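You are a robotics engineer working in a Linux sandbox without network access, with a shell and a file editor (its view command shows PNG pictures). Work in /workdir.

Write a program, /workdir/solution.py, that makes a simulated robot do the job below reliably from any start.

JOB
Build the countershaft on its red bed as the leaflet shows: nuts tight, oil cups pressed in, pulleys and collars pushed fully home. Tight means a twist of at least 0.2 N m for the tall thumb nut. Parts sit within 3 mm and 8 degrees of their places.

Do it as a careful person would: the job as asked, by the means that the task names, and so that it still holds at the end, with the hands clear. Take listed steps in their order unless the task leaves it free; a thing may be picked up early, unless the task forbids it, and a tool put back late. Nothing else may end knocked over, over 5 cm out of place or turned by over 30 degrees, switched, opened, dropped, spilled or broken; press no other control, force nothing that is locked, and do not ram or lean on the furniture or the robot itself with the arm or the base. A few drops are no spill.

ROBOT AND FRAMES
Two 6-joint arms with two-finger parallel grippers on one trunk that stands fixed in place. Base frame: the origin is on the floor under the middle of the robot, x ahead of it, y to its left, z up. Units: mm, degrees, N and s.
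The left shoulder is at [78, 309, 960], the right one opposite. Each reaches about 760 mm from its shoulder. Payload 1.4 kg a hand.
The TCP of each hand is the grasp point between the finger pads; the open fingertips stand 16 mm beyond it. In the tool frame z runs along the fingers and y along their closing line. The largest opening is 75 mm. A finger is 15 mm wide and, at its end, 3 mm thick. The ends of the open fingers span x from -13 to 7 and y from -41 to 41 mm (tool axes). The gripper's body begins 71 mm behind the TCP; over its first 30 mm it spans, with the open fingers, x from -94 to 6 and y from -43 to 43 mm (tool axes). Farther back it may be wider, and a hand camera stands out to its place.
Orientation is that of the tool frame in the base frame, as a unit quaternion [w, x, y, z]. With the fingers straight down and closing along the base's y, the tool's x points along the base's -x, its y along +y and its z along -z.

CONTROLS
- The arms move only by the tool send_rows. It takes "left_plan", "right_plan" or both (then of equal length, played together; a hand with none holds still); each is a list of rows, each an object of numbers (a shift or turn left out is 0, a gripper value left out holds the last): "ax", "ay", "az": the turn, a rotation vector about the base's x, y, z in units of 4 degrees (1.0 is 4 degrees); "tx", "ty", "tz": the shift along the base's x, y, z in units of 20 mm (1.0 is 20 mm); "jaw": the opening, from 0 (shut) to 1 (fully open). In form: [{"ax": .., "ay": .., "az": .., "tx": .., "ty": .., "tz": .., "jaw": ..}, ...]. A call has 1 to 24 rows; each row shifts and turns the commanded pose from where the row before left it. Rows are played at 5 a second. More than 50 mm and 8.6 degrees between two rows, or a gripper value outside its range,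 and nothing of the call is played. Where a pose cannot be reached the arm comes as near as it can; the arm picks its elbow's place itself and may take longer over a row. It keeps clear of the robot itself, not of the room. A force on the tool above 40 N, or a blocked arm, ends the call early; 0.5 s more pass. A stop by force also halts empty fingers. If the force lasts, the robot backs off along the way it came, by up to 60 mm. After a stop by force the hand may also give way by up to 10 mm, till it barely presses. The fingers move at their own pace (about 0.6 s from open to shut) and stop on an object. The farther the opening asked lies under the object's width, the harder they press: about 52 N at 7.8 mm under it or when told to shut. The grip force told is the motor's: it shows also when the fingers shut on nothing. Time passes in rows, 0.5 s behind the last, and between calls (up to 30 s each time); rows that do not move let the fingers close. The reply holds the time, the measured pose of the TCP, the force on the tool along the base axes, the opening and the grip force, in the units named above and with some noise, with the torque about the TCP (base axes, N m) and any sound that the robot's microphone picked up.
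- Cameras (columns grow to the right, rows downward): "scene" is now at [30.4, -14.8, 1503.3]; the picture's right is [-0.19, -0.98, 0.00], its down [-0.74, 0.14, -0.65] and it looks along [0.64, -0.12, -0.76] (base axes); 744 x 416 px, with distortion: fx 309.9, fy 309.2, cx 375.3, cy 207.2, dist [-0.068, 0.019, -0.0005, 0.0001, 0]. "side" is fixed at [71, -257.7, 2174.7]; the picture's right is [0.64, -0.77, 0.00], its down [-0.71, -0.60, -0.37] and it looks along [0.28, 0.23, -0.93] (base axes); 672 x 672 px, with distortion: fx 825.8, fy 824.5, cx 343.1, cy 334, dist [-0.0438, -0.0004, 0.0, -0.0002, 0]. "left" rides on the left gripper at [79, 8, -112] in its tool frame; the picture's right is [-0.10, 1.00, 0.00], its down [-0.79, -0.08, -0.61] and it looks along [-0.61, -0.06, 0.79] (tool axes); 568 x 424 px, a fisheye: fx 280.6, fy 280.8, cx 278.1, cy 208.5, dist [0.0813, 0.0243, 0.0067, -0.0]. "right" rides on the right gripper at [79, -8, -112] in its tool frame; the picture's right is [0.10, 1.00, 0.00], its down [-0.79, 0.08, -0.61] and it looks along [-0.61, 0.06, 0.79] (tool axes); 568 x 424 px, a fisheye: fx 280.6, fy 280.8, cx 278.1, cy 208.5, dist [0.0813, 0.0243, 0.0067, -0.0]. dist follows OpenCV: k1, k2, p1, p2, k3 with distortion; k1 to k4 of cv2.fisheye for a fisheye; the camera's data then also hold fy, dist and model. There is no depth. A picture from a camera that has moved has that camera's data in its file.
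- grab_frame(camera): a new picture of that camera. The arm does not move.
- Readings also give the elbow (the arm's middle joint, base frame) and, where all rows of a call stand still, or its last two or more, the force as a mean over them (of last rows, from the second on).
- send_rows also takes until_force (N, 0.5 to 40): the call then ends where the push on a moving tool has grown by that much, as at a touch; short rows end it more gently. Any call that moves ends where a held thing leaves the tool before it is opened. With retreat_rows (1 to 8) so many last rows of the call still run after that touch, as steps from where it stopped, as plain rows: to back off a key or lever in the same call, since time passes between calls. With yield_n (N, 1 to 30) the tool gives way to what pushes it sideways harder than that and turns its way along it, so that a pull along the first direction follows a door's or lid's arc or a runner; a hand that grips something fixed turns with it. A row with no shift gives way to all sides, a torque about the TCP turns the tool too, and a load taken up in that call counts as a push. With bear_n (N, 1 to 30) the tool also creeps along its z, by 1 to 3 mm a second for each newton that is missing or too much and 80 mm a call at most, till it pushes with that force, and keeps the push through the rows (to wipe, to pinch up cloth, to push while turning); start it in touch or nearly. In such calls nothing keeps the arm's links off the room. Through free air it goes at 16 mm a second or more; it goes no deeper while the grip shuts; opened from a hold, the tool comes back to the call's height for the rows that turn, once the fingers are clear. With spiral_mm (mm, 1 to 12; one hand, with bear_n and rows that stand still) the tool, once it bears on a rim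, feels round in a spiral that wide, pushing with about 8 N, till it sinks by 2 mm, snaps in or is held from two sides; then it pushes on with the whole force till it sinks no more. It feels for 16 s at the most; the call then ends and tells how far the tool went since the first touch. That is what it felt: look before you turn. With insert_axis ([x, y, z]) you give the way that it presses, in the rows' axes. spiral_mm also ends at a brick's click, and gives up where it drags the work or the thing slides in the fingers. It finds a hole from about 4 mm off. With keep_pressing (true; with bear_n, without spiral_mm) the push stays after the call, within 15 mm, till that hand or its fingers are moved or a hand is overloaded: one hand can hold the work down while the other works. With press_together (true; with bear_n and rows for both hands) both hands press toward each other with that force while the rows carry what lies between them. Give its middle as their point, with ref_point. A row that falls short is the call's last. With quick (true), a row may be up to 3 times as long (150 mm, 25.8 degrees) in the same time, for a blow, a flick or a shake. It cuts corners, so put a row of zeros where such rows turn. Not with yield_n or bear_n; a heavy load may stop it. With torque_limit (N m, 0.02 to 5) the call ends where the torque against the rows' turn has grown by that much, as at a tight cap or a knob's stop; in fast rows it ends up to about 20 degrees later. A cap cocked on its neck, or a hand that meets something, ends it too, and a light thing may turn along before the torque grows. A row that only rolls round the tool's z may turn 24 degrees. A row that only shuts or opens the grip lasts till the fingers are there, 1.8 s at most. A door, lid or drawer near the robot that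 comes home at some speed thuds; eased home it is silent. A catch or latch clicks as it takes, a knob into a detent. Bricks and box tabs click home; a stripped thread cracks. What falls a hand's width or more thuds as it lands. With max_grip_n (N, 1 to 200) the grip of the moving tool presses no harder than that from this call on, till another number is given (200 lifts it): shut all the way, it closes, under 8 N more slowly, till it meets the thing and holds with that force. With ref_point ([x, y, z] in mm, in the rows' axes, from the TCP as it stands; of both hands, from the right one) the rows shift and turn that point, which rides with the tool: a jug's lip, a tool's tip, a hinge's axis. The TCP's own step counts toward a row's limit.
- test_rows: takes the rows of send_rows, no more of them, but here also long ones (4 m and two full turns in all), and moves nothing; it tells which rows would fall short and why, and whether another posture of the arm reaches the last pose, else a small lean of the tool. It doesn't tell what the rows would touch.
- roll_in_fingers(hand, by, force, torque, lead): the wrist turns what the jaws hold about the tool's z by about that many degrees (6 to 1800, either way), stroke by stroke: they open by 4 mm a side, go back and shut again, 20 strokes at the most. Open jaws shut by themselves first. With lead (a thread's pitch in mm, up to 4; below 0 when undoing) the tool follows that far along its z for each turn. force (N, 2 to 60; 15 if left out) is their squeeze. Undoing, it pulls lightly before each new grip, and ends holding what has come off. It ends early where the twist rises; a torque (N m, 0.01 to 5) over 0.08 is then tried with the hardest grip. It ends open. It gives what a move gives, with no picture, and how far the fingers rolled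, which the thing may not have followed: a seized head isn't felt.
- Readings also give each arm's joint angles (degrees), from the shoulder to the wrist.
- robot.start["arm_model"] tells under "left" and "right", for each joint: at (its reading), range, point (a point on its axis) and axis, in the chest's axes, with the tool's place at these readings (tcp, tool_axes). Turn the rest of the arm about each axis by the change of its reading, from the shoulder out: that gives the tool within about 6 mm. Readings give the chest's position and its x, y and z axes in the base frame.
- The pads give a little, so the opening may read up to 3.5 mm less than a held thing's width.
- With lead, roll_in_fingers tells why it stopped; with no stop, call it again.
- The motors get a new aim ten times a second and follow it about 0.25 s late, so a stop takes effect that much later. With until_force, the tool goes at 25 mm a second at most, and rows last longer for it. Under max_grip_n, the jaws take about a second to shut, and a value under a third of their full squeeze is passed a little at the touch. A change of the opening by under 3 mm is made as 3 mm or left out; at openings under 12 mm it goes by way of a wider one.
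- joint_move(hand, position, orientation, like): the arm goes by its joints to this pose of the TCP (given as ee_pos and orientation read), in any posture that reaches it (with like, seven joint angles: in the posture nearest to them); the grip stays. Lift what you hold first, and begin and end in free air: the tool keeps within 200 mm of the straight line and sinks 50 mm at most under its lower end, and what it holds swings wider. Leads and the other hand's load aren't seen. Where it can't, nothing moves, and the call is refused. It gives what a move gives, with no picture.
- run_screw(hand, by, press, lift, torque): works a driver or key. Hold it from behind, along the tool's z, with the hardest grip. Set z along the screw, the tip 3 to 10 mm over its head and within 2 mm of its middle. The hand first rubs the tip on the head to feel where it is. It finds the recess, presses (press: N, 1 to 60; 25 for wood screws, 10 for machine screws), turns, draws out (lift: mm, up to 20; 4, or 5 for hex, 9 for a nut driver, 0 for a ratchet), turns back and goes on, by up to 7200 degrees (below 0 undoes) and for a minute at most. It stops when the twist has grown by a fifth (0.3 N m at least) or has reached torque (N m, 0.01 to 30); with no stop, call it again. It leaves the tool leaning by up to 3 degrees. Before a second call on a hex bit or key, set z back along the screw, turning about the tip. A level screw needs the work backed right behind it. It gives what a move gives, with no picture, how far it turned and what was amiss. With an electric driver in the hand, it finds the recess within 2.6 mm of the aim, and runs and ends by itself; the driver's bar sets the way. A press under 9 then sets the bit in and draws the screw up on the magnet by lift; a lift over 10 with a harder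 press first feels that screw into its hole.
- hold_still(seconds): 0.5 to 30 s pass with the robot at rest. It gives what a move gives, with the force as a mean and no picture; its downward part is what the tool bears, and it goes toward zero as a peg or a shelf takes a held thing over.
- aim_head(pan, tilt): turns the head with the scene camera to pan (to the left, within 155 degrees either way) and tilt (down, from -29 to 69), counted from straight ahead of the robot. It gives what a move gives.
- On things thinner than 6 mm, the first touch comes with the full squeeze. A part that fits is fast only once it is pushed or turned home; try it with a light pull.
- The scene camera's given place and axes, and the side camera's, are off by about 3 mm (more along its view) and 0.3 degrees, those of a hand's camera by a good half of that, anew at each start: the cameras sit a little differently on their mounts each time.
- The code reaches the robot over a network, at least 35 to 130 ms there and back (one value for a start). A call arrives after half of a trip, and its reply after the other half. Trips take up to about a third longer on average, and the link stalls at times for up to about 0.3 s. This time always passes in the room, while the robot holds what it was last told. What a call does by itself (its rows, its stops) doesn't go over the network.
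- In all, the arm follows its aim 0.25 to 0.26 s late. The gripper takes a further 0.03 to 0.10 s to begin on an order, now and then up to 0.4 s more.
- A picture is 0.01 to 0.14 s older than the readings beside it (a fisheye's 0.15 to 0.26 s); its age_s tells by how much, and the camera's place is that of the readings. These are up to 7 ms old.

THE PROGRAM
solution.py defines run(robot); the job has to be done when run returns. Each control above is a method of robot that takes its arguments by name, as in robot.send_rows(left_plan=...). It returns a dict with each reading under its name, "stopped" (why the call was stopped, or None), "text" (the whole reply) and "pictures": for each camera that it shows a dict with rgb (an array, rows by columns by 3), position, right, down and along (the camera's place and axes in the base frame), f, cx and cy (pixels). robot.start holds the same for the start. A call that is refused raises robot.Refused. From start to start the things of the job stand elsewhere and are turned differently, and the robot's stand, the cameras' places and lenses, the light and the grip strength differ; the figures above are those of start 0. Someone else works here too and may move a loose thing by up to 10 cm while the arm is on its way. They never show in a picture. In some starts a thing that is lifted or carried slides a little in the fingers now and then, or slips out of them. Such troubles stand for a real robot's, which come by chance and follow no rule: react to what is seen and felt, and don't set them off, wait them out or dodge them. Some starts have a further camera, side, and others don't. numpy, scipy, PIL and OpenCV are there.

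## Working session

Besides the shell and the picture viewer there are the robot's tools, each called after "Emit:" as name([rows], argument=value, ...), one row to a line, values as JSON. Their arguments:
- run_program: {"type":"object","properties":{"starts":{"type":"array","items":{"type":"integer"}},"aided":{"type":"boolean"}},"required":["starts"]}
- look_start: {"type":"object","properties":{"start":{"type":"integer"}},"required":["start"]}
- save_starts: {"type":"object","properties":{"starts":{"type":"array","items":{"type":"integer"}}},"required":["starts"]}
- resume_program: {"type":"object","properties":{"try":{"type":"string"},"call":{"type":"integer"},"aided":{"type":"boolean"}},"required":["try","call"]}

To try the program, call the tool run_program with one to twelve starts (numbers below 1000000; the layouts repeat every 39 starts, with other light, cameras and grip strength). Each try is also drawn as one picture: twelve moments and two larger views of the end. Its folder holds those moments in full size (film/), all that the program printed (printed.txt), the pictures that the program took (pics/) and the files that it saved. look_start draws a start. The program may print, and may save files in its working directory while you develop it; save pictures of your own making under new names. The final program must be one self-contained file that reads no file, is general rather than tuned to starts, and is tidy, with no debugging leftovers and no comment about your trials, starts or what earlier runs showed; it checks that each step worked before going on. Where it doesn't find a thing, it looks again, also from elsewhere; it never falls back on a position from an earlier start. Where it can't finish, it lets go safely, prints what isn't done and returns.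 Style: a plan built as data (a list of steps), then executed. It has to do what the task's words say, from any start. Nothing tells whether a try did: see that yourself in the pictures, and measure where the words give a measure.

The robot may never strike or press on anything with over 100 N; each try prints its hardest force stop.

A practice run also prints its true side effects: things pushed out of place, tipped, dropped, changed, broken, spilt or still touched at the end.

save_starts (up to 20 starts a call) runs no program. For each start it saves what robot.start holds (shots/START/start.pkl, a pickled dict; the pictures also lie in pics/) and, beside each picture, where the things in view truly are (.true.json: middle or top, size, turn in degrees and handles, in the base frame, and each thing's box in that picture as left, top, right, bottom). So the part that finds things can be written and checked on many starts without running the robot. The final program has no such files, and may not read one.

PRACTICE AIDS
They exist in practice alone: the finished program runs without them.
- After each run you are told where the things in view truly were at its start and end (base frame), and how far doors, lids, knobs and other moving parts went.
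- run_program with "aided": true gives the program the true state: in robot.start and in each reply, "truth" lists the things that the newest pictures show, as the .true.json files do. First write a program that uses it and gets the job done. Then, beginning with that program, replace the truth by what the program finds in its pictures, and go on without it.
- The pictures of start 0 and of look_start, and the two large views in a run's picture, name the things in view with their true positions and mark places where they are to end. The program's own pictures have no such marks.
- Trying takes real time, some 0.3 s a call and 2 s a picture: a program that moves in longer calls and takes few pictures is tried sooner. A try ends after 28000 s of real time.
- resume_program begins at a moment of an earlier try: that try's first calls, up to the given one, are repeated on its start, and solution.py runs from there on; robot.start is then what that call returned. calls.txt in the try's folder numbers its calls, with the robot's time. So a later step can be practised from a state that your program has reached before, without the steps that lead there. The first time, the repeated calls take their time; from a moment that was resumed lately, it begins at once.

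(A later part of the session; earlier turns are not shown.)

View /workdir/runs/030_start25/film.png

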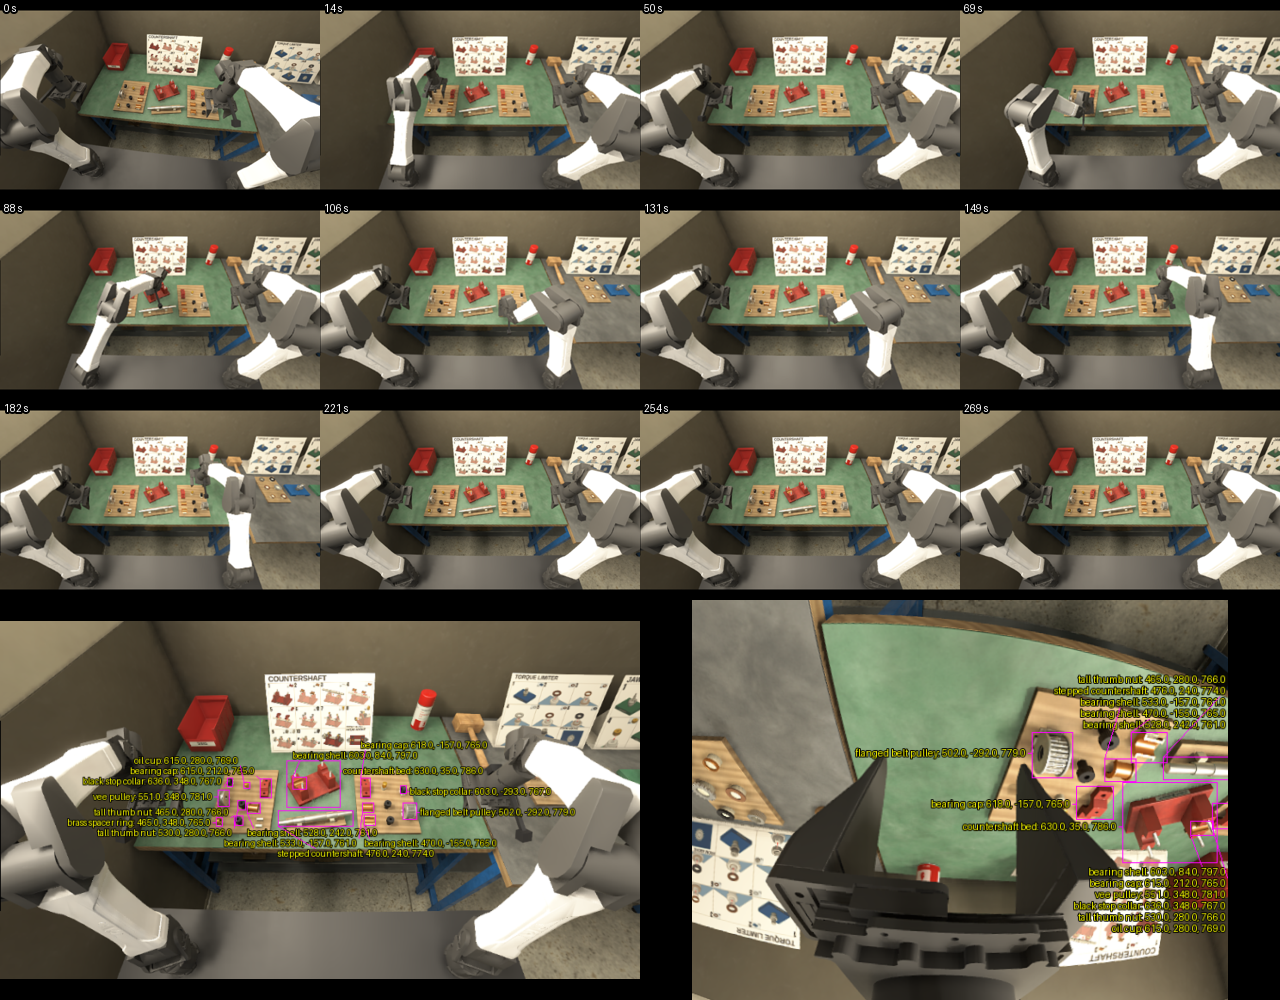

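```bash
cd /workdir && grep -v -E "^    (cand|grip)|furniture" runs/030_start1/log.txt | cut -c1-210 | sed -n 1,330p
```

```text
  look 1 c6 l m0.79 d [ 2.6  2.3  3.4 -0.3 -2.5 -0.1] p 1.0
  look 2 c8 l m0.77 d [ 0.   0.5 -0.7  0.1  0.1 -0.1] p 1.0
  look 3 c10 l m0.75 d [ 1.1  0.4 -0.4  0.1 -0.1 -0. ] p -1.0
  look 4 c12 l m0.73 d [-0.4 -0.5  0.6 -0.2  0.1 -0. ] p -0.8
  look 5 c15 r m0.80 d [ 3.5  8.8  4.3 -1.9 -3.1  1.7] p 1.0
  look 6 c17 r m0.76 d [0.5 0.3 0.  0.  0.  0.1] p 1.0
  look 7 c19 r m0.81 d [ 2.  -0.2  0.3 -0.1 -0.6 -0. ] p -1.0
  look 8 c21 r m0.81 d [ 4.1  0.7 -1.5 -0.2  0.5  0.6] p -1.0
missing Counter({'vee pulley': 1})
CHECKPOINT stock call 21 clock 30.8 real 63
== left lower shell left score -6.8 [468.29 216.62 764.65] z [ 0.71 -0.   -0.71] [ 0.66  0.26 -0.71] stop None c 21 t 30.8
  look 9 c25 l m0.65 d [ 1.1 -0.2  1.2  0.  -0.2  0. ] p 0.9
  found 0.58 [ 1.  -0.3  0.1  0.   0.  -0.1] 0.58 [ 1.  -0.3  0.1  0.   0.  -0.1]
  look 10 c27 l m0.65 d [-1.3 -0.2 -0.4  0.2  0.3  0.1] p -1.0
  take shell True [ 0.2 -0.   0.6 -0.1 -0.3 -0.3] c 30
  look 11 c32 l m0.67 d [ 0.9 -0.1  0.5 -0.2 -0.1 -0. ] p 1.0
  opening 34.8 49.8 off [ 1.1 -0.2 -0.8  0.1 -0.1  0.3]
    held 0.62 [-0.5 -0.3  0.1 -0.   0.  -0. ] true-est [ 0.5 -1.5  0.2] 0
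  look 12 c34 l m0.69 d [-0.1 -0.1  0.4 -0.  -0.1 -0. ] p 1.0
    held 0.64 [-0.2 -0.   0.3  0.1 -0.3  0.1] true-est [ 0.4 -1.2 -0.2] 0
  look 13 c38 l m0.76 d [ 0.8  0.8 -2.8  0.1  0.3  0.3] p 0.7
    held 0.71 [-0.  0. -0.  0. -0. -0.] true-est [0.1 0.1 0.4] 1
  air 0.5 [-1.21  0.03  0.  ] [0. 0. 0.]
  air 3.2 [ 0.37 -0.09 -0.  ] [0. 0. 0.]
  look 14 c44 l m0.76 d [-0.1 -0.8  0.  -0.1 -0.  -0.1] p 1.0
    held 0.67 [ 0.   0.  -0.  -0.1  0.1  0. ] true-est [-0.  -0.8  0.1] 1
  peck 1 -10.6 [ 0.1   0.55 -0.  ] part [ 0.1   0.55 -0.39  0.01  0.29  0.23]
  laid [-0.31 -0.03 -0.41  0.09  0.22  0.11]
  look 15 c48 l m0.75 d [-0.1  0.2 -0.1  0.1 -0.1 -0.1] p 1.0
  gauge shell 0.76 0.76 [-0.1   0.02 -0.17  0.02 -0.01  0.32]
CHECKPOINT s0 call 48 clock 83.5 real 142
== right lower shell right score -6.9 [ 468.52 -148.36  764.65] z [ 0.71  0.   -0.71] [ 0.66  0.26 -0.71] stop None c 48 t 83.5
  look 16 c53 r m0.65 d [-7.6 -0.7  5.   0.7 -0.1 -0.4] p 1.0
  found 0.69 [ 2.2 -0.1  0.1 -0.1 -0.   0.4] 0.66 [ 2.8 -0.1  0.  -0.1 -0.1  0.3]
  look 17 c55 r m0.65 d [ 0.2  0.2 -0.9  0.  -0.   0.2] p -1.0
  take shell True [ 0.8 -0.6  0.1  0.1 -0.2  0. ] c 55
  look 18 c57 r m0.66 d [-0.1  0.2  0.   0.1  0.  -0. ] p -1.0
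  opening 34.8 49.8 off [ 0.1 -0.8  0.4 -0.  -0.  -0. ]
    held 0.69 [-0.7  0.1  0.   0.1  0.2 -0. ] true-est [-1.2  0.4  0.2] 0
  look 19 c59 r m0.67 d [-0.4 -0.2  0.4  0.  -0.  -0. ] p -1.0
    held 0.69 [-0.1  0.   0.3 -0.  -0.5 -0. ] true-est [-1.6  0.5 -0.1] 0
  look 20 c63 r m0.75 d [-2.7 -1.8  0.1 -0.4  0.3 -0.2] p 1.0
    held 0.68 [-0. -0. -0. -0.  0. -0.] true-est [-0.2 -0.5  0.3] 1
  air -1.9 [-1.79 -0.58  0.  ] [0. 0. 0.]
  air 1.0 [ 0.36 -0.35  0.  ] [0. 0. 0.]
  look 21 c69 r m0.77 d [ 0.4  0.7  0.4  0.  -0.1 -0.2] p 1.0
    held 0.67 [ 0.   0.  -0.1 -0.1  0.1 -0. ] true-est [ 0.  -0.2  0. ] 0
  peck 1 -10.5 [-0.07  0.43 -0.  ] part [-0.07  0.43 -0.33 -0.21  0.31 -0.24]
  laid [-0.24  0.53 -0.29 -0.22  0.45 -0.33]
  look 22 c73 r m0.78 d [ 0.1 -0.1 -0.2 -0.   0.1  0.1] p 1.0
  gauge shell 0.8 0.8 [-0.08  0.11 -0.09 -0.42  0.42 -0.31]
CHECKPOINT s1 call 73 clock 121.6 real 212
== shaft right score -5.4 [491.6   35.77 773.92] z [ 0.36  0.22 -0.91] [ 0.48  0.47 -0.74] stop None c 73 t 121.6
  look 23 c77 r m0.71 d [ 1.7  0.3  2.2  0.1 -0.3  0.1] p 0.7
  found 0.62 [ 0.   0.   0.1 -0.1  0.  -0.1] 0.63 [ 0.   0.   0.1 -0.1  0.  -0.1]
  look 24 c79 r m0.71 d [-0.3  1.1 -0.   0.1 -0.   0.1] p -1.0
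  take shaft True [-0.4 -0.   0.7  0.1 -0.3 -0.2] c 80
  look 25 c82 r m0.70 d [-0.2 -0.  -0.1 -0.   0.   0. ] p -1.0
  opening 23.5 50.2 off [ 0.2  0.  -0.6  0.3  0.   0.1]
    held 0.54 [-0.2 -0.1  0.  -0.1  0.  -0.3] true-est [-0.5  0.4 -0.2] 0
  look 26 c84 r m0.72 d [ 0.  -0.   0.   0.   0.1 -0. ] p -1.0
    held 0.57 [-0.1 -0.3  0.4 -0.2  0.1  0.1] true-est [-0.2  0.5 -0.2] 1
    fit False 0.53 [-1.5 -2.6  0.5 -1.3 -0.6  0.1]
  look 27 c88 r m0.71 d [-1.9 -2.6 -2.3 -0.4 -0.1 -0.2] p 1.0
    held 0.63 [ 0.2  0.2 -0.3  0.1  0.   0.1] true-est [-0.4  0.5 -0.3] 19
  air -1.0 [-3.88 -2.03  0.  ] [0. 0. 0.]
  air 0.7 [ 0.02  0.89 -0.  ] [0. 0. 0.]
  look 28 c94 r m0.65 d [ 0.6  0.3  0.4  0.2 -0.   0. ] p 0.9
    held 0.57 [ 0.1  0.1 -0.1 -0.1 -0.  -0.1] true-est [-0.2  0.1 -0.4] 20
  peck 1 -7.0 [ 0.16  0.92 -0.  ] part [ 0.16  0.92 -0.04 -0.46  0.46 -0.31]
  laid [-0.03  0.69 -0.24 -0.25  0.67 -0.34]
  look 29 c98 r m0.71 d [ 0.2 -0.1  0.4 -0.1  0.   0. ] p -1.0
  gauge shaft 0.69 0.69 [ 0.24  1.29 -0.52 -0.01 -0.94  0.08]
CHECKPOINT s2 call 98 clock 157.3 real 266
== left upper shell left score -6.5 [533.51 216.13 760.25] z [ 0.71 -0.   -0.71] [ 0.66  0.26 -0.71] stop None c 98 t 157.3
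  look 30 c104 l m0.67 d [ 1.2  0.5  0.9 -0.  -0.   0.1] p 0.6
  found 0.67 [ 0.4 -0.   0.  -0.  -0.   0.3] 0.69 [ 0.5 -0.   0.  -0.  -0.   0.5]
  look 31 c106 l m0.70 d [ 0.4 -0.6 -0.2 -0.  -0.  -0.1] p -1.0
  take shell True [ 0.5 -0.7  0.3 -0.  -0.3  0.2] c 112
  look 32 c114 l m0.70 d [-0.1  0.2 -0.  -0.   0.   0. ] p -1.0
  opening 34.3 49.7 off [-0.9 -0.5  0.5 -0.1 -0.3 -0.1]
    held 0.62 [ 0.5 -0.4 -0.  -0.1  0.2  0. ] true-est [-1.   0.1  0.5] 180
  look 33 c116 l m0.69 d [-0.1 -0.5  0.3  0.1 -0.1 -0.1] p -0.9
    held 0.66 [-0.1 -0.1 -0.5 -0.1  0.3  0. ] true-est [-0.8 -0.1  0.3] 180
  look 34 c120 l m0.71 d [-0.6  1.2 -0.8  0.1  0.2  0.1] p 0.8
    held 0.65 [ 0.   0.   0.1  0.1 -0.2 -0. ] true-est [-1.3 -0.8  0.3] 180
  air -1.5 [-1.65  0.47  0.  ] [0. 0. 0.]
  air 1.6 [ 0.91 -1.11  0.  ] [0. 0. 0.]
  air 2.6 [-0.26 -0.03  0.  ] [0. 0. 0.]
  look 35 c128 l m0.74 d [ 0.4 -0.3  0.1 -0.2  0.   0.1] p 0.9
    held 0.65 [-0.   0.   0.2  0.   0.   0. ] true-est [-0.8  0.1  0.6] 179
  peck 2 -5.7 [ 0.36  0.3  -0.  ] part [-0.19  1.7   0.61  0.03 -0.27  0.15]
  laid [ 0.21  0.03 -0.24  0.53 -0.21 -0.09]
  look 36 c137 l m0.72 d [-0.  -0.1  0.2  0.1  0.  -0.1] p 1.0
  gauge shell 0.72 0.69 [0.17 0.35 0.39 0.4  0.31 0.12]
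CHECKPOINT s3 call 137 clock 211.3 real 351
== right upper shell right score -6.9 [ 536.27 -148.47  760.25] z [ 0.71  0.01 -0.71] [ 0.66  0.26 -0.71] stop None c 137 t 211.3
  look 37 c142 r m0.72 d [ 1.8  2.  -0.9  0.5 -0.1  0.1] p 1.0
  found 0.76 [-0.9  0.2  0.   0.   0.  -0.4] 0.76 [-1.1  0.1  0.   0.   0.  -0.6]
  look 38 c144 r m0.69 d [ 0.2  0.2 -0.1  0.1  0.   0.1] p -1.0
  take shell True [-0.1  0.5 -0.8 -0.1 -0.1  0.1] c 152
  look 39 c154 r m0.71 d [ 0.1 -0.3 -0.1 -0.   0.  -0.1] p 0.9
  opening 34.3 50.2 off [ 0.7  0.1  0.5 -0.  -0.  -0.2]
    held 0.72 [ 0.3  0.1 -0.  -0.   0.   0. ] true-est [-1.4  0.2  0.7] 180
  look 40 c156 r m0.70 d [-0.3 -0.3  0.1 -0.1 -0.1 -0. ] p 1.0
    held 0.68 [-0.3  0.  -0.3 -0.1  1.5  0.1] true-est [-1.2  0.   0.6] 180
  look 41 c160 r m0.75 d [-1.2 -1.4  0.1 -0.2  0.2 -0.2] p 1.0
    held 0.67 [ 0.1  0.   0.2  0.1 -0.3  0. ] true-est [ 0.2 -0.2 -0. ] 179
  air -1.1 [-2.39 -1.19 -0.  ] [0. 0. 0.]
  air 2.4 [1.63 0.18 0.  ] [0. 0. 0.]
  air 2.6 [-0.11  0.94 -0.  ] [0. 0. 0.]
  look 42 c168 r m0.78 d [ 0.6  0.2  0.2  0.2  0.1 -0. ] p 0.8
    held 0.58 [ 0.   0.   0.   0.  -0.1  0. ] true-est [-0.2 -0.7  0.2] 179
  peck 2 -6.3 [-0.4   1.34 -0.  ] part [ 0.14 -0.05 -0.01 -0.05  0.14 -0.15]
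  laid [ 0.74 -0.73  0.71  0.03  0.36  0.22]
  look 43 c173 r m0.77 d [-0.1 -0.2 -0.3 -0.1  0.1  0. ] p 1.0
  gauge shell 0.7 0.71 [0.22 0.09 0.3  0.21 0.22 0.05]
CHECKPOINT s4 call 173 clock 261.6 real 429
== left cap left score -6.6 [618.7  216.55 764.45] z [ 0.71 -0.   -0.71] [ 0.66  0.26 -0.71] stop None c 173 t 261.6
  look 44 c177 l m0.69 d [-0.  -0.6 -0.  -0.  -0.1 -0.1] p -1.0
  found 0.81 [ 0.1 -0.1  0.1  0.  -0.   0. ] 0.81 [ 0.1 -0.1  0.1  0.  -0.   0. ]
  look 45 c179 l m0.66 d [ 0.3 -0.1 -0.1 -0.  -0.1  0.1] p -1.0
  take cap True [ 0.5  0.3  0.1  0.1 -0.2  0.1] c 180
  look 46 c182 l m0.68 d [-0.2  0.4 -0.   0.   0.  -0.1] p -1.0
  opening 27.8 50.2 off [ 1.  -0.1  0.6 -0.2 -0.1 -0.1]
    held 0.73 [ 0.1 -0.2  0.1 -0.1 -0.1  0.2] true-est [-0.4 -0.1  0.2] 0
  look 47 c184 l m0.68 d [-0.3  0.4 -0.1  0.   0.  -0. ] p -1.0
    held 0.79 [-0.   0.   0.1 -0.1  0.1  0.2] true-est [-0.1  0.5  0.4] 2
  look 48 c187 l m0.73 d [-0.5  0.6  0.3  0.1 -0.   0. ] p 0.3
    held 0.75 [-0. -0. -0. -0.  0.  0.] true-est [-0.7 -0.3  0.3] 1
  air 0.3 [-3.24  1.19 -0.  ] [0. 0. 0.]
  air -0.2 [-0.58 -0.67  0.  ] [0. 0. 0.]
  look 49 c193 l m0.73 d [ 0.3 -0.6 -0.1 -0.1 -0.   0. ] p 1.0
    held 0.72 [-0.  -0.   0.1 -0.   0.1  0. ] true-est [ 0.2 -0.2  0.3] 1
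  peck 1 -16.3 [-0.56  0.02 -0.  ] part [-0.56  0.02  9.65  0.15  1.16  0.07]
  laid [-0.91 -0.52  0.44  0.36  1.25  0.07]
  look 50 c198 l m0.69 d [0.2 0.2 0.4 0.1 0.  0. ] p 1.0
  gauge cap 0.7 0.7 [ 0.02 -0.25  0.14  0.21 -0.31  0.23]
CHECKPOINT s5 call 198 clock 298.6 real 504
== right cap right score -6.9 [ 620.2  -148.19  764.45] z [ 0.71  0.   -0.71] [ 0.66  0.26 -0.71] stop None c 198 t 298.6
  look 51 c203 r m0.66 d [-0.1  1.2 -0.3  0.1 -0.2  0. ] p 1.0
  found 0.84 [ 0.   0.   0.1 -0.  -0.1 -0.1] 0.84 [ 0.   0.   0.1 -0.  -0.1 -0.1]
  look 52 c205 r m0.62 d [ 0.   0.7 -0.4  0.1 -0.1 -0. ] p -1.0
  take cap True [-1.1  0.1 -0.6  0.1  0.4 -0. ] c 206
    fit False 0.6 [-0.5  0.1  0.  -0.1 -0.  -0.2]
    fit True 0.59 [-0.6  0.   0.1 -0.1 -0.  -0.2]
  look 53 c208 r m0.60 d [-0.4  0.1  0.  -0.  -0.  -0.1] p -0.8
  opening 27.8 49.7 off [ 1.5  0.2 -0.4 -0.3  0.4 -0.3]
    held 0.72 [-0.1  0.   0.1 -0.  -0.4  0.1] true-est [-0.8 -0.3  0.3] 0
    fit False 0.6 [-0.3 -0.3  0.3 -0.1 -0.1 -0.1]
    fit True 0.6 [-2.9 -1.2  0.5 -0.1 -0.1 -0.5]
  look 54 c210 r m0.60 d [-2.9 -1.2  0.5 -0.1 -0.1 -0.4] p -0.8
    held 0.76 [-0.  -0.1 -0.  -0.1  0.1  0.2] true-est [2.3 0.8 0. ] 1
  look 55 c213 r m0.75 d [ 1.7 -1.8  0.4 -0.2  0.1  0.3] p 1.0
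    held 0.74 [-0.  -0.  -0.  -0.   0.1  0. ] true-est [ 0.3  0.  -0.1] 2
  air 0.6 [-2.43 -1.33 -0.  ] [0. 0. 0.]
  air -3.4 [-1.37 -0.18 -0.  ] [0. 0. 0.]
  air -0.4 [-0.4  -0.11 -0.  ] [0. 0. 0.]
  look 56 c222 r m0.74 d [ 1.2  0.8 -0.3  0.2  0.1  0.1] p 0.9
    held 0.68 [ 0.3  0.2  0.3  0.4 -1.1  0. ] true-est [-0.1  0.3 -0. ] 0
  peck 2 -26.0 [-0.94 -0.14 -0.  ] part [-0.94 -0.14  0.01 -0.31  0.55 -0.23]
  laid [-1.31 -0.25 -0.79 -0.19  0.7  -0.28]
  look 57 c226 r m0.75 d [ 0.1 -0.1  0.1  0.   0.   0.1] p 1.0
  gauge cap 0.73 0.73 [-0.09  0.34 -0.05 -0.3  -0.4  -0.23]
CHECKPOINT s6 call 226 clock 342.1 real 607
== left rear nut left score -6.2 [468.58 284.23 766.05] z [ 0.68 -0.18 -0.71] [ 0.7  -0.11 -0.71] stop None c 226 t 342.1
  look 58 c230 l m0.74 d [ 0.2  0.4  0.2  0.  -0.2  0. ] p -1.0
  found 0.75 [ 0.1 -0.1  0.   0.   0.  -0.1] 0.74 [ 0.  -0.1  0.1  0.  -0.   3. ]
  look 59 c232 l m0.67 d [-0.2 -0.2  0.1  0.   0.1  0.2] p 1.0
  take nut True [-0.1  0.7 -0.2 -0.  -0.1  0.3] c 233
  look 60 c235 l m0.65 d [ 0.2  0.2 -0.   0.  -0.  -0. ] p 1.0
  opening 23.2 50.2 off [ 0.4 -0.  -0.2 -0.2 -0.1 -0.3]
    held 0.62 [-0.  -0.2  0.1  0.  -0.   0. ] true-est [ 0.  -0.6  0.7] 0
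  look 61 c237 l m0.68 d [-0.4 -0.2  0.3  0.  -0.  -0.1] p 1.0
    held 0.64 [-0.1 -0.1  0.   0.1  0.2  0. ] true-est [ 0.3 -0.4 -0.4] 1
  look 62 c240 l m0.72 d [-0.8 -0.3 -1.2  0.1  0.2  0.1] p 1.0
    held 0.69 [-0. -0. -0.  0. -0. -0.] true-est [-0.7  0.2  0.4] 0
  air 4.8 [0.57 0.78 0.  ] [0. 0. 0.]
  look 63 c244 l m0.71 d [ 0.5 -0.2 -0.1 -0.1 -0.1  0.1] p 1.0
    held 0.64 [-0.1 -0.  -0.   0.   0.1 -0. ] true-est [-0.5 -0.1  0.1] 0
  peck 0 -6.7 [ 0.59 -0.07  0.  ] part [ 0.59 -0.07  7.25  0.06  0.01  0.11]
  sweep left 53.0 6.0 -84.0
  look 64 c250 l m0.72 d [-0.3  0.5 -0.1 -0.   0.1 -0.2] p 1.0
  gauge nut 0.73 0.73 [-0.14 -0.05  7.3  -0.14 -0.33 -0.05]
  look 65 c264 l m0.72 d [ 1.2  0.8 -2.5  0.   0.2 -0.4] p 0.9
  gauge nut 0.61 0.61 [-0.2   0.03  5.4   0.08 -0.05 -0.04]
  look 66 c277 l m0.72 d [ 0.6 -0.1  0.5 -0.  -0.  -0.1] p 0.9
  gauge nut 0.62 0.64 [-0.28  0.12  3.61  0.12 -0.25 -0.  ]
  look 67 c290 l m0.73 d [-0.8 -0.2  0.8 -0.1  0.2 -0.2] p 1.0
  gauge nut 0.61 0.61 [-0.23  0.15  1.71 -0.12 -0.32 -0.04]
  look 68 c299 l m0.72 d [-0.3  0.4 -0.8  0.1 -0.1 -0. ] p 0.8
  gauge nut 0.58 0.59 [-0.29  0.17  0.48 -0.02 -0.1  -0.03]
   twist [-0.15, -0.09, 0.06] 49.7
   twist [0.01, 0.16, 0.02] 49.8
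   twist [0.11, -0.01, 0.03] 49.8
   twist [-0.02, -0.2, 0.04] 50.4
  look 69 c305 l m0.71 d [ 0.1 -0.7  0.7 -0.   0.1 -0. ] p 1.0
  gauge nut 0.62 0.62 [-0.21  0.2   0.17  0.18 -0.29 -0.01]
   twist [-0.15, -0.03, 0.04] 50.1
   twist [0.01, -0.14, 0.04] 49.6
   twist [0.07, -0.13, 0.39] 49.5
   twist [-0.07, 0.09, 0.23] 50.2
  look 70 c311 l m0.72 d [ 0.6 -0.   0.7 -0.1 -0.2  0.1] p 1.0
  gauge nut 0.65 0.66 [-0.22  0.26 -0.12  0.34  0.35 -0.04]
   twist [-0.08, 0.01, 0.3] 50.5
   ! send_rows ['stopped in row 4 (left hand): the held thing left the tool; the commanded pose is now the measured one']
left rear nut: stopped in row 4 (left hand): the held thing left the tool; the commanded pose is now the measured one
CHECKPOINT t314 call 314 clock 553.1 real 1204
  sweep left 53.0 6.0 -84.0
  look 71 c322 l m0.71 d [-1.1 -0.1  1.   0.1 -0.2  0.5] p 1.0
  gauge nut 0.72 0.73 [-0.1   0.08 -0.17 -0.23  0.   -0.03]
   twist [0.02, 0.02, 0.27] 50.1
   twist [0.05, 0.04, 0.26] 50.2
   twist [-0.01, 0.05, 0.27] 50.0
   twist [0.01, 0.08, 0.38] 50.0
  look 72 c330 l m0.70 d [ 0.8 -0.5 -0.7  0.2  0.2  0.4] p -1.0
  gauge nut 0.7 0.7 [-0.08  0.49  0.15 -0.8   0.09 -0.09]
CHECKPOINT s7 call 330 clock 579.4 real 1258
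== left front nut left score -4.8 [533.51 284.39 766.05] z [ 0.55 -0.15 -0.82] [ 0.57 -0.09 -0.82] stop None c 330 t 579.4
  look 73 c333 l m0.73 d [-0.2  0.2  0.1 -0.   0.1 -0. ] p 0.9
  found 0.78 [ 0.1 -0.1  0.   0.   0.  -0.1] 0.78 [ 0.1 -0.1  0.   0.   0.  -0.1]
  look 74 c335 l m0.71 d [ 0.4 -0.4  0.  -0.  -0.  -0. ] p 0.7
  take nut True [-0.1  1.   0.6 -0.  -0.1  0.3] c 340
  look 75 c342 l m0.71 d [ 0.1  0.1  0.1 -0.   0.  -0.1] p 1.0
  opening 23.5 49.6 off [-1.   0.4 -0.7 -0.2 -0.2 -0.3]
    held 0.61 [ 0.3 -0.2  0.   0.2 -0.2 -0. ] true-est [-0.6  0.1  0.8] 1
  look 76 c344 l m0.72 d [-0.  -0.   0.4  0.1 -0.   0. ] p 0.9
    held 0.67 [ 0.   0.1 -0.   0.3 -0.1  0. ] true-est [-0.9 -0.1 -0. ] 1
  look 77 c347 l m0.74 d [-1.3  0.4 -0.3 -0.   0.   0. ] p 1.0
    held 0.71 [-0. -0. -0.  0. -0.  0.] true-est [-0.7  0.4 -0.2] 0
  air 2.5 [-0.78  0.47 -0.  ] [0. 0. 0.]
  look 78 c351 l m0.71 d [ 0.3 -0.2 -0.2 -0.1  0.  -0. ] p 1.0
    held 0.67 [-0.1 -0.1 -0.  -0.   0.  -0. ] true-est [-0.4 -0.3  0.2] 0
  peck 0 -6.8 [ 0.34 -0.04  0.  ] part [ 0.34 -0.04  7.24  0.15  0.04  0.39]
  sweep left 50.0 12.0 -102.0
  look 79 c356 l m0.70 d [ 0.4 -0.3  0.4 -0.  -0.1 -0.1] p 1.0
  gauge nut 0.7 0.7 [-0.08  0.05  7.38 -0.06 -0.44 -0.07]
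  look 80 c368 l m0.69 d [ 0.8 -0.8  0.4 -0.1 -0.1 -0.4] p 1.0
  gauge nut 0.61 0.61 [-0.2   0.02  5.38  0.16 -0.25 -0.01]
  look 81 c379 l m0.72 d [-1.5  0.6 -0.1  0.   0.1  0. ] p 1.0
  gauge nut 0.67 0.67 [-0.11 -0.    3.44  0.13 -0.03  0.16]
  look 82 c390 l m0.70 d [ 1.6 -1.2  0.1  0.1  0.2 -0.4] p 1.0
  gauge nut 0.69 0.69 [-0.22  0.07  1.47  0.16 -0.01 -0.01]
  look 83 c395 l m0.72 d [-1.1  1.4 -0.3 -0.1 -0.2  0.4] p 1.0
  gauge nut 0.7 0.7 [-0.1  -0.03  0.7   0.18  0.01  0.16]
  look 84 c398 l m0.72 d [ 0.4 -0.3  0.3  0.2 -0.1 -0.2] p 1.0
  gauge nut 0.67 0.67 [-0.17  0.08 -0.62 -0.51  4.14 -0.01]
   twist [-0.12, -0.15, 0.08] 50.0
   twist [0.05, -0.01, -0.02] 49.9
   twist [0.1, 0.16, 0.04] 50.1
   twist [0.05, -0.06, 0.3] 50.4
   twist [0.05, 0.05, 0.19] 49.6
  look 85 c405 l m0.73 d [ 1.2 -0.7 -0.6 -0.2 -0.  -0.1] p 1.0
  gauge nut 0.67 0.67 [-0.08  0.09  0.02  0.05  0.3   0.01]
   twist [0.04, 0.03, 0.23] 50.4
   twist [0.01, 0.01, 0.34] 50.0
  look 86 c410 l m0.71 d [-2.1  1.1 -1.1 -0.1  0.6  0.7] p 1.0
  gauge nut 0.75 0.76 [-0.16  0.11 -0.1  -0.15  0.08 -0.1 ]
CHECKPOINT s8 call 410 clock 785.7 real 1880
== right rear nut right score -9.0 [ 470.04 -216.14  766.05] z [ 0.75  0.43 -0.5 ] [ 0.7   0.51 -0.5 ] stop None c 410 t 785.7
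  look 87 c414 r m0.69 d [ 1.5  1.6 -0.4  0.1 -0.  -0.1] p -1.0
  found 0.78 [-0.8 -0.3  0.1  0.   0.   0.1] 0.74 [0.2 0.3 0.1 0.  0.  5.9]
  look 88 c416 r m0.67 d [ 0.3 -0.4 -0.2  0.1 -0.1 -0. ] p 0.3
  take nut True [-0.2  1.3  0.6 -0.  -0.2  0.4] c 424
  look 89 c426 r m0.65 d [-0.3  0.8  0.1 -0.  -0.  -0. ] p -1.0
  opening 23.2 49.5 off [ 1.1  0.4 -0.8 -0.4  0.  -0.2]
    held 0.61 [-0.2  0.2  0.1  0.1  0.2 -0. ] true-est [ 35.4 -66.9  12.7] 1
  look 90 c428 r m0.67 d [-1.2  0.2  0.6 -0.2  0.1 -0. ] p -1.0
    held 0.66 [-0.4 -0.2 -0.2 -0.6  1.  -0. ] true-est [ 31.5 -67.4 -18. ] 1
  look 91 c431 r m0.69 d [-0.2 -2.5 -1.  -0.1  0.2 -0.1] p 1.0
    held 0.69 [ 0.1  0.   0.1  0.1 -0.1  0. ] true-est [-35.    1.4 -44.1] 0
  air 5.7 [ 2.84 -1.76  0.  ] [0. 0. 0.]
  air 4.7 [0.57 0.75 0.  ] [0. 0. 0.]
  look 92 c438 r m0.69 d [ 0.2  0.9  0.3  0.1 -0.   0.1] p 1.0
    held 0.67 [ 0.   0.   0.1  0.1 -0.1 -0. ] true-est [-30.1 -12.4 -27.6] 0
  peck 1 -0.0 [1.13 1.6  0.  ] part [ 1.13  1.6  13.97 -0.   -0.35 -0.72]
  air 5.2 [-0.23 -0.66  0.  ] [0. 0. 0.]
  look 93 c443 r m0.69 d [ 0.  -0.1 -0.1  0.  -0.   0.1] p 1.0
    held 0.65 [ 0.   0.  -0.   0.1 -0.1  0. ] true-est [-28.2 -10.1 -21. ] 0
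  peck 2 -6.7 [-0.8  -0.72 -0.  ] part [-0.8  -0.72  7.33 -0.37 -0.22 -0.46]
  sweep right 62.0 36.0 -30.0
  look 94 c450 r m0.72 d [ 0.  -0.6  1.3  0.2 -0.3 -0.1] p -1.0
  gauge nut 0.74 0.74 [-0.18 -0.44  7.57 -0.04 -0.4  -0.09]
  look 95 c468 r m0.72 d [ 1.7 -0.6 -1.2 -0.2 -0.  -0.4] p -1.0
  gauge nut 0.71 0.72 [-0.14 -0.25  5.57  0.37 -0.36 -0.05]
  look 96 c485 r m0.71 d [-0.8  1.4  1.3  0.2 -0.1  0.1] p -1.0
  gauge nut 0.72 0.72 [-0.25 -0.26  3.68  0.03 -0.5  -0.13]
  look 97 c502 r m0.72 d [ 0.7 -0.7 -1.4 -0.1  0.1 -0.2] p -1.0
  gauge nut 0.71 0.72 [-0.12 -0.22  1.73  0.07  0.01 -0.03]
  look 98 c515 r m0.71 d [-0.7  0.7  0.8  0.1 -0.   0. ] p -1.0
  gauge nut 0.7 0.7 [-0.23 -0.44  0.32 -0.23 -0.6  -0.1 ]
   twist [-0.07, -0.1, 0.04] 50.1
   twist [-0.01, -0.01, 0.02] 50.0
   twist [-0.05, 0.05, 0.06] 49.3
  look 99 c520 r m0.72 d [ 0.8 -1.1 -1.2 -0.1  0.1 -0. ] p -1.0
  gauge nut 0.7 0.7 [-0.11 -0.26  0.04 -0.19  0.2  -0.03]
   twist [0.07, -0.09, 0.02] 50.2
   twist [0.17, -0.06, 0.18] 50.5
   twist [0.08, 0.06, 0.32] 49.8
  look 100 c525 r m0.72 d [-1.8  1.5  0.5  0.1 -0.   0.4] p -0.8
  gauge nut 0.7 0.7 [-0.36 -0.59 -0.13 -0.04 -0.78 -0.07]
   twist [-0.06, 0.07, 0.51] 50.0
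   twist [0.1, 0.04, 0.52] 49.8
  look 101 c530 r m0.77 d [-0.4 -0.5 -0.6 -0.3  0.3  0.1] p 1.0
  gauge nut 0.86 0.86 [-0.11 -0.29 -0.16 -0.18 -0.02  0.  ]
CHECKPOINT s9 call 530 clock 1027.5 real 2589
== right front nut right score -6.3 [ 531.33 -216.83  766.05] z [ 0.5   0.5  -0.71] [ 0.57  0.42 -0.71] stop None c 530 t 1027.5
  look 102 c533 r m0.67 d [ 1.6  0.1 -0.1  0.1 -0.4  0. ] p -1.0
  found 0.82 [ 1.4  1.   0.1  0.   0.  -0. ] 0.84 [ 1.9  1.5 -0.   0.   0.  -3. ]
  look 103 c535 r m0.64 d [-0.3 -0.5  0.2 -0.1  0.  -0.1] p 0.8
  take nut True [-0.9 -0.1  0.7  0.1  0.2  0. ] c 536
  look 104 c538 r m0.63 d [ 0.5 -0.   0.3  0.   0.   0. ] p 0.7
  opening 23.5 50.0 off [ 0.7  0.5 -1.3 -0.1  0.1  0.2]
    held 0.58 [ 0.3  0.2  0.  -0.   0.   0. ] true-est [-28.9 -67.1  12.8] 1
  look 105 c540 r m0.69 d [-0.5 -1.  -0.6  0.1 -0.  -0. ] p 0.4
    held 0.71 [-0.1  0.1  0.1  0.1  0.1 -0. ] true-est [-30.9 -68.  -16. ] 1
  look 106 c543 r m0.73 d [-1.7  1.   0.2 -0.2  0.   0.3] p 1.0
    held 0.73 [-0.   0.1  0.1  0.  -0.  -0. ] true-est [ 24.2  15.9 -48.8] 0
  air 4.5 [ 2.17 -0.54  0.  ] [0. 0. 0.]
  air 3.9 [-0.1  -0.58  0.  ] [0. 0. 0.]
  look 107 c549 r m0.71 d [ 1.   0.5  0.4  0.1  0.1 -0.2] p 1.0
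    held 0.63 [ 0.   0.1 -0.   0.1 -0.1 -0. ] true-est [ 27.1  10.1 -20.9] 0
  peck 1 -6.7 [-0.22  0.01 -0.  ] part [-0.22  0.01  7.26 -0.25  0.27 -0.54]
  sweep right 53.0 48.0 -42.0
  look 108 c554 r m0.71 d [ 0.5 -0.7 -0.7 -0.1  0.1  0.1] p -1.0
  gauge nut 0.75 0.75 [-0.07 -0.01  7.25  0.26 -0.1   0.04]
  look 109 c568 r m0.70 d [ 0.6 -0.2  1.   0.  -0.  -0.3] p -1.0
  gauge nut 0.68 0.68 [-0.21 -0.02  5.36  0.53  0.11  0.04]
  look 110 c581 r m0.69 d [-0.5  0.2 -0.5 -0.  -0.   0.2] p -1.0
  gauge nut 0.59 0.6 [-0.22  0.08  3.35  0.72  0.39  0.04]
```

View /workdir/runs/030_start25/o20.jpg

```text
The path /workdir/runs/030_start25/o20.jpg does not exist. Please provide a valid path.
```

```bash
cd /workdir && sed -n '/== left oil cup/,$p' runs/030_start1/log.txt | grep -v -E "^    (cand)|furniture|^  T |CHECKPOINT" | cut -c1-210 | head -50; echo ------; grep -E "cand" runs/030_start1/log.txt | head -26
```

```text
== left oil cup left score -5.5 [618.56 284.27 768.8 ] z [ 0.62 -0.17 -0.77] [ 0.64 -0.09 -0.77] stop None c 624 t 1240.8
  look 117 c628 l m0.68 d [-0.4 -0.6 -0.4  0.  -0.1  0.2] p -0.9
  found 0.56 [-0.1 -0.1  0.   0.  -0.   0. ] 0.54 [ 0.7 -0.3 -0.   0.  -0.  -0. ]
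  look 118 c630 l m0.64 d [ 0.6  0.2  0.  -0.1  0.  -0.1] p 1.0
  take oil cup True [-0.7 -1.  -0.6 -0.2  0.1  0. ] c 631
  look 119 c633 l m0.67 d [-1.   0.2  0.   0.1 -0.   0.2] p 1.0
  opening 16.2 49.7 off [ 0.3 -1.1  0.9  0.5  0.2 -0.1]
    held 0.39 [ 0.4 -0.5  0.  -0.   0.  -0. ] true-est [-0.5 -0.3  1. ] 2
  look 120 c635 l m0.70 d [ 0.4 -0.1  0.2  0.1  0.1 -0.1] p 1.0
    grip 0.4 0.37 [-4.  -0.   1.2 -0.   2.6  0. ]
    held 0.40 [-0.3 -0.1  0.3 -0.1  0.7  0. ] true-est [-0.5 -0.4  0.8] 2
  look 121 c638 l m0.72 d [-0.4  0.8  0.1 -0.1 -0.   0. ] p 1.0
    grip 0.43 0.43 [ 0.9 -0.  -0.2 -0.  -0.6  0. ]
    held 0.43 [ 0.  -0.   0.1 -0.  -0.1 -0. ] true-est [-1.1  0.1  0.8] 2
  air 5.8 [1.38 0.29 0.  ] [0. 0. 0.]
  air 3.1 [-0.9   0.93  0.  ] [0. 0. 0.]
  air 7.2 [ 1.68 -0.54  0.  ] [0. 0. 0.]
  air 5.0 [-0.38 -0.14 -0.  ] [0. 0. 0.]
  look 122 c649 l m0.71 d [ 0.5  0.3  0.1 -0.2 -0.2 -0. ] p 0.6
    held 0.45 [ 0.  -0.  -0.  -0.  -0.1 -0. ] true-est [-0.7 -0.7 -0. ] 2
  peck 3 -0.0 [ 0.51 -1.88 -0.01] part [ 0.5  -1.92  7.45 -0.15 -0.59  0.44]
  air 3.7 [-1.62  1.98  0.01] [0. 0. 0.]
  air 5.1 [-0.07 -0.87 -0.  ] [0. 0. 0.]
  look 123 c657 l m0.71 d [-0.9 -1.8 -0.5  0.1  0.1 -0.1] p 1.0
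    held 0.43 [ 0.  -0.1 -0.  -0.  -0.1 -0. ] true-est [-1.1 -0.5 -0. ] 2
  peck 5 -0.0 [ 0.94 -2.08 -0.01] part [ 0.92 -2.11  7.46  0.06 -0.55  0.47]
  look 124 c659 l m0.73 d [ 0.2  1.2  0.1 -0.   0.1  0. ] p -1.0
    grip 0.43 0.38 [ 4.4  0.1 -1.1 -0.   0.9 -0. ]
    held 0.43 [-0.   0.  -0.2 -0.  -0.  -0. ] true-est [-1.1 -0.6  1.1] 2
  air 6.0 [-1.03  0.84  0.  ] [ 0.5  -0.04  0.  ]
  look 125 c662 l m0.73 d [-0.2 -0.2  0.5  0.  -0.  -0.1] p -1.0
    grip 0.26 0.24 [ 6.4  0.7  0.7  0.4 10.5  0.1]
    held 0.26 [-1.1 -0.  -2.2  0.   0.1  0. ] true-est [-0.9 -0.4  1.1] 2
left oil cup: the oil cup has shifted too far in the fingers
  look 126 c666 l m0.68 d [ 0.9  0.1 -0.2  0.  -0.1  0.1] p 1.0
    fit False 0.62 [-0.4 -0.6  0.2 -0.1  0.1 -0.2]
    fit True 0.61 [-0.1 -0.5  0.3 -0.1  0.2 -0.2]
  look 127 c682 l m0.62 d [-0.4 -0.6  0.2 -0.1  0.1 -0.2] p 1.0
left oil cup: the left arm cannot reach [583. 285. 982.]
left oil cup: the left arm cannot reach [ 569.  286. 1003.]
left oil cup: the left arm cannot reach [ 553.  286. 1022.]
left oil cup: the left arm cannot reach [ 539.  286. 1038.]
left oil cup: the left arm cannot reach [ 524.  287. 1049.]
left oil cup: the left arm cannot reach [ 509.  287. 1061.]
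left oil cup: the left arm cannot reach [ 496.  287. 1067.]
clear: the left arm cannot reach [ 496.  287. 1067.]
clear: the left arm cannot reach [ 482.  287. 1079.]
clear: the left arm cannot reach [ 481.  286. 1077.]
clear: the left arm cannot reach [ 481.  287. 1077.]
clear: the left arm cannot reach [ 481.  287. 1077.]
------
    cand bed 1.63 [640.4  30.3 786. ] [0. 0. 1.] 0 taken
    cand tray 1.66 [ 573.1 -216.3  745.7] [-0.  0.  1.] 0 taken
    cand tray 1.64 [573.9 283.7 745.7] [-0. -0.  1.] 0 taken
    cand rest 1.29 [491.4  35.2 753.3] [ 0. -0.  1.] 0 taken
    cand cap 1.73 [618.8 215.9 764.5] [0. 0. 1.] 0 taken
    cand shell 1.63 [468.3 216.2 764.7] [ 0. -0.  1.] 0 taken
    cand shell 1.61 [533.4 216.3 760.3] [ 0. -0. -1.] 0 taken
    cand flanged pulley 1.6 [ 502.8 -284.6  778.5] [0. 0. 1.] 0 taken
    cand cap 1.6 [ 619.4 -148.7  764.5] [0. 0. 1.] 0 taken
    cand nut 1.57 [ 468.1 -216.3  766.1] [-0.  0.  1.] 0 taken
    cand shaft 1.55 [491.5  35.9 773.9] [ 0. -0.  1.] 0 taken
    cand nut 1.52 [ 533.4 -216.4  766.1] [-0. -0.  1.] 0 taken
    cand shell 1.52 [ 468.1 -148.1  764.7] [0. 0. 1.] 0 taken
    cand nut 1.51 [533.7 284.6 766.1] [ 0. -0.  1.] 0 taken
    cand shell 1.44 [ 534.1 -148.5  760.3] [-0. -0. -1.] 0 taken
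    cand nut 1.35 [468.3 284.5 766.1] [-0. -0.  1.] 0 taken
    cand collar 1.33 [638.4 352.3 767. ] [-0. -0.  1.] 0 taken
    cand oil cup 1.31 [618.4 284.4 768.8] [ 0. -0.  1.] 0 taken
    cand oil cup 1.3 [ 624.9 -215.9  768.8] [-0. -0.  1.] 0 taken
    cand spacer 1.29 [467.8 352.6 764.8] [ 0. -0.  1.] 0 taken
    cand collar 1.2 [ 611.  -284.1  767. ] [0. 0. 1.] 0 taken
    cand shaft 1.09 [799.6  -0.8 762.5] [-0.  0.  1.] 0 
    cand shaft 1.03 [ 813.6 -122.4  762.5] [-0. -0.  1.] 0 
    cand bed 1.38 [639.7  29.8 785.9] [-0.  0.  1.] 0 taken
    cand tray 1.71 [ 573.1 -216.4  745.7] [-0.  0.  1.] 0 taken
    cand tray 1.68 [573.9 283.6 745.7] [-0. -0.  1.] 0 taken
```

```bash
cd /workdir && sed -n '/== left oil cup/,$p' runs/030_start22/log.txt | grep -v -E "^    (cand)|furniture|CHECKPOINT t" | cut -c1-210 | head -90; grep missing runs/030_start2/log.txt runs/030_start22/log.txt
```

```text
== left oil cup left score -5.5 [612.42 279.33 768.8 ] z [ 0.62 -0.17 -0.77] [ 0.61 -0.21 -0.76] stop None c 611 t 1263.6
  look 125 c614 l m0.64 d [-1.1 -0.2  0.9 -0.  -0.3  0.2] p 1.0
  found 0.45 [ 0.4 -0.1  0.   0.   0.   0.1] 0.45 [ 1.1 -0.4 -0.   0.  -0.   6. ]
    fit False 0.61 [ 1.3  0.  -0.5 -0.1  0.  -0.2]
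    fit True 0.61 [ 1.3  0.  -0.5 -0.1  0.  -0.3]
  look 126 c616 l m0.61 d [ 1.3  0.  -0.5 -0.1  0.  -0.2] p 1.0
  take oil cup True [ 1.  -0.9  0.9  0.  -0.2  0. ] c 617
    fit False 0.61 [-0.2 -0.2 -0.1  0.1  0.1  0.1]
    fit True 0.61 [-0.2 -0.2 -0.1  0.1  0.1  0.1]
  look 127 c619 l m0.61 d [-0.2 -0.2 -0.1  0.   0.1  0.1] p 1.0
  opening 16.0 54.8 off [-1.8 -0.8  0.3 -0.1 -0.3  0. ]
    held 0.31 [ 0.8 -0.3  0.1  0.1  0.2 -0. ] true-est [-1.4 -0.7  1. ] 2
  look 128 c621 l m0.66 d [-0.9 -0.3  0.1  0.1 -0.1  0.2] p 1.0
    grip 0.3 0.31 [ 3.2 -0.   0.8 -0.  13.   0. ]
    held 0.30 [-0.4 -0.2 -0.  -0.   1.  -0. ] true-est [-0.6  0.5  0.4] 2
  look 129 c624 l m0.66 d [ 0.2  1.1  0.  -0.1  0.1 -0.2] p 1.0
    grip 0.37 0.38 [-0.8 -0.   2.1  0.   7.9 -0. ]
    held 0.37 [-0.  -0.   0.1 -0.   0.  -0. ] true-est [-0.3 -0.  -0.1] 3
  air 4.3 [0.41 0.69 0.  ] [0. 0. 0.]
  look 130 c628 l m0.62 d [-0.1  0.3  0.3  0.1  0.   0. ] p 1.0
    held 0.37 [ 0.  -0.   0.1 -0.  -0.  -0. ] true-est [-0.1 -0.9  0.2] 2
  peck 0 -5.6 [0.58 0.23 0.  ] part [ 0.57  0.22  1.94  0.18 -0.16  0.25]
  press 10 [-0.18 -0.2   0.48  0.28  0.05  0.21] [1.9, -0.6, 10.7]
  press 15 [-1.29  0.34 -1.16  0.35  0.54  0.27] [1.1, -1.0, 14.9]
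  press 20 [-3.41 -0.1  -4.62  0.29  0.96  0.18] [1.7, -0.4, 18.8]
   ! send_rows ['heard: snap']
  press 25 [-3.32 -0.6  -6.16  0.18  1.06  0.12] [1.1, -0.3, 22.3]
    fit False 0.62 [ 0.2 -0.1 -0.9 -0.   0.1 -0.1]
    fit True 0.62 [ 0.2 -0.1 -0.9 -0.   0.1 -0.1]
  look 131 c636 l m0.62 d [ 0.2 -0.1 -0.9 -0.   0.1 -0.1] p 1.0
  gauge oil cup 0.54 0.59 [-0.07  0.14  0.63  0.2   0.93  0.05]
CHECKPOINT s11 call 636 clock 1298.7 real 3061
== right oil cup right score -6.1 [ 614.43 -218.53  768.8 ] z [ 0.35  0.61 -0.71] [ 0.4   0.58 -0.71] stop None c 636 t 1298.7
  look 132 c640 r m0.63 d [-0.5 -1.2 -1.2 -0.1  0.2  0.1] p 1.0
  found 0.56 [ 0.1  0.1  0.   0.  -0.   0.1] 0.54 [ 0.4  0.5 -0.   0.  -0.   0.1]
    fit False 0.58 [ 0.4  0.2 -0.1 -0.1  0.1 -0.1]
    fit True 0.58 [ 0.4  0.2 -0.1 -0.1  0.1 -0.1]
  look 133 c642 r m0.58 d [ 0.4  0.2 -0.1 -0.1  0.1 -0.1] p 1.0
  take oil cup True [ 0.9  0.   0.3  0.2 -0.3  0. ] c 645
    fit False 0.6 [-0.   0.2 -0.2  0.   0.   0. ]
    fit True 0.59 [-0.1  0.2 -0.2  0.   0.   0. ]
  look 134 c647 r m0.60 d [-0.   0.2 -0.2  0.   0.   0. ] p 1.0
  opening 16.0 55.1 off [-1.1 -1.2 -0.   0.2 -0.4 -0.2]
    held 0.37 [ 0.3  0.2  0.1  0.  -0.1 -0. ] true-est [-13.7 -70.   -2.1] 2
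    fit False 0.62 [-0.4 -0.6 -0.4 -0.   0.1 -0. ]
    fit True 0.62 [-0.4 -0.6 -0.4 -0.   0.1 -0. ]
  look 135 c649 r m0.62 d [-0.4 -0.6 -0.4 -0.   0.1 -0. ] p 1.0
    grip 0.35 0.34 [-1.8 -0.1  1.8 -0.   8.2  0. ]
    held 0.35 [ 0.5  0.3  0.3  1.1 -1.1 -0. ] true-est [-11.7 -69.8 -26.2] 2
  look 136 c652 r m0.72 d [-0.3 -0.   0.9  0.1 -0.2  0. ] p 1.0
    grip 0.41 0.4 [ 1.2 -0.   1.1 -0.   9.3  0. ]
    held 0.41 [ 0.  0.  0.  0. -0. -0.] true-est [ -3.2   6.1 -49.6] 0
  air 0.1 [-1.41 -0.26  0.  ] [0. 0. 0.]
  air 1.6 [ 0.3  -0.13 -0.  ] [0. 0. 0.]
  look 137 c658 r m0.72 d [ 0.   0.2 -0.  -0.   0.1  0. ] p 1.0
    held 0.40 [-0.  -0.   0.  -0.1  0.   0. ] true-est [ -1.1  -1.8 -22.6] 0
  peck 1 -5.6 [0.41 1.18 0.  ] part [ 0.41  1.18  1.95 -0.1   0.39 -0.34]
  press 10 [-0.12  0.08  0.86 -0.64  0.3  -0.41] [-0.1, 0.5, 9.5]
   ! send_rows ['heard: snap']
  press 15 [-0.79 -1.54 -1.64 -0.96  0.6  -0.5 ] [-1.0, 0.5, 12.4]
  look 138 c664 r m0.71 d [-0.3  0.5 -0.2  0.1 -0.   0.1] p -1.0
  gauge oil cup 0.53 0.55 [ 0.04  0.34  0.68  0.45 -0.27  0.03]
CHECKPOINT s12 call 664 clock 1342.1 real 3138
== left spacer left score -4.0 [460.96 344.91 764.77] z [ 0. -0. -1.] [ 0.49 -0.17 -0.86] stop None c 664 t 1342.1
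  look 139 c667 l m0.79 d [ 1.2 -2.4  0.6 -0.4 -0.3 -0.2] p 1.0
  found 0.72 [-0.1 -0.1 -0.   0.   0.  -0. ] 0.72 [-0.1 -0.1 -0.   0.   0.  -0.1]
  look 140 c669 l m0.76 d [ 0.3 -1.   0.2  0.  -0.1 -0.1] p -0.9
  take spacer True [ 0.8  0.3  0.8 -0.  -0.2 -0.1] c 670
  look 141 c672 l m0.75 d [ 0.5  0.2 -0.2  0.1 -0.1 -0. ] p -0.7
  opening 24.6 54.9 off [-0.6 -0.1 -0.9  0.  -0.1  0.1]
    held 0.55 [-0.  -0.1 -0.1 -0.4 -0.  -0. ] true-est [-1.  -0.7  1.3] 6
  look 142 c674 l m0.81 d [ 0.4  0.6 -0.4 -0.2 -0.1  0. ] p -1.0
    grip 0.6 0.61 [-0.2 -0.  -0.1  0.  -0.2 -0. ]
    held 0.60 [-0.1  0.1 -0.4  0.3 -0.   0. ] true-est [-0.3 -0.4  0.9] 5
  look 143 c678 l m0.75 d [-1.5  0.9 -2.9 -0.4  1.  -0.1] p 1.0
    grip 0.63 0.66 [ 0.2  0.  -0.2  0.   1.  -0. ]
    held 0.63 [-0.1 -0.   0.1  0.1 -0.   0.1] true-est [-1.4  0.4  2. ] 36
  air 3.7 [-0.12  0.03 -3.78] [0. 0. 0.]
  air 5.1 [ 0.11 -0.04 -0.21] [0. 0. 0.]
  look 144 c685 l m0.67 d [-0.4  1.4 -0.   0.8 -0.2  0.4] p 1.0
    held 0.60 [-0.  -0.   0.1  0.2 -0.1  0.1] true-est [-0.9  0.2  0.6] 37
  peck 1 -1.9 [-1.58  0.55 -0.44] part [14.32 46.55 -0.55  1.18 -0.06  0.35]
  air 7.6 [ 2.14 -0.73  4.45] [0. 0. 0.]
  air 4.2 [-0.03  0.   -3.3 ] [0. 0. 0.]
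  air 4.0 [-0.63  0.22 -0.94] [0. 0. 0.]
  look 145 c695 l m0.67 d [-0.1  0.5  0.1  0.1 -0.1  0.2] p 1.0
    held 0.63 [ 0.  -0.   0.   0.1 -0.   0.1] true-est [-1.3 -0.6  0.3] 37
  peck 4 -2.0 [-1.16  0.4  -0.33] part [14.7  46.33 -0.36  0.32  0.01  0.09]
  look 146 c697 l m0.75 d [ 0.1 -1.8  1.1 -0.5 -0.1 -0.2] p -0.7
    grip 0.47 0.48 [ 2.3  0.1 -3.6 -0.  -1.8 -0. ]
runs/030_start2/log.txt:missing Counter({'spacer': 1, 'vee pulley': 1})
runs/030_start22/log.txt:missing Counter({'nut': 1})
```

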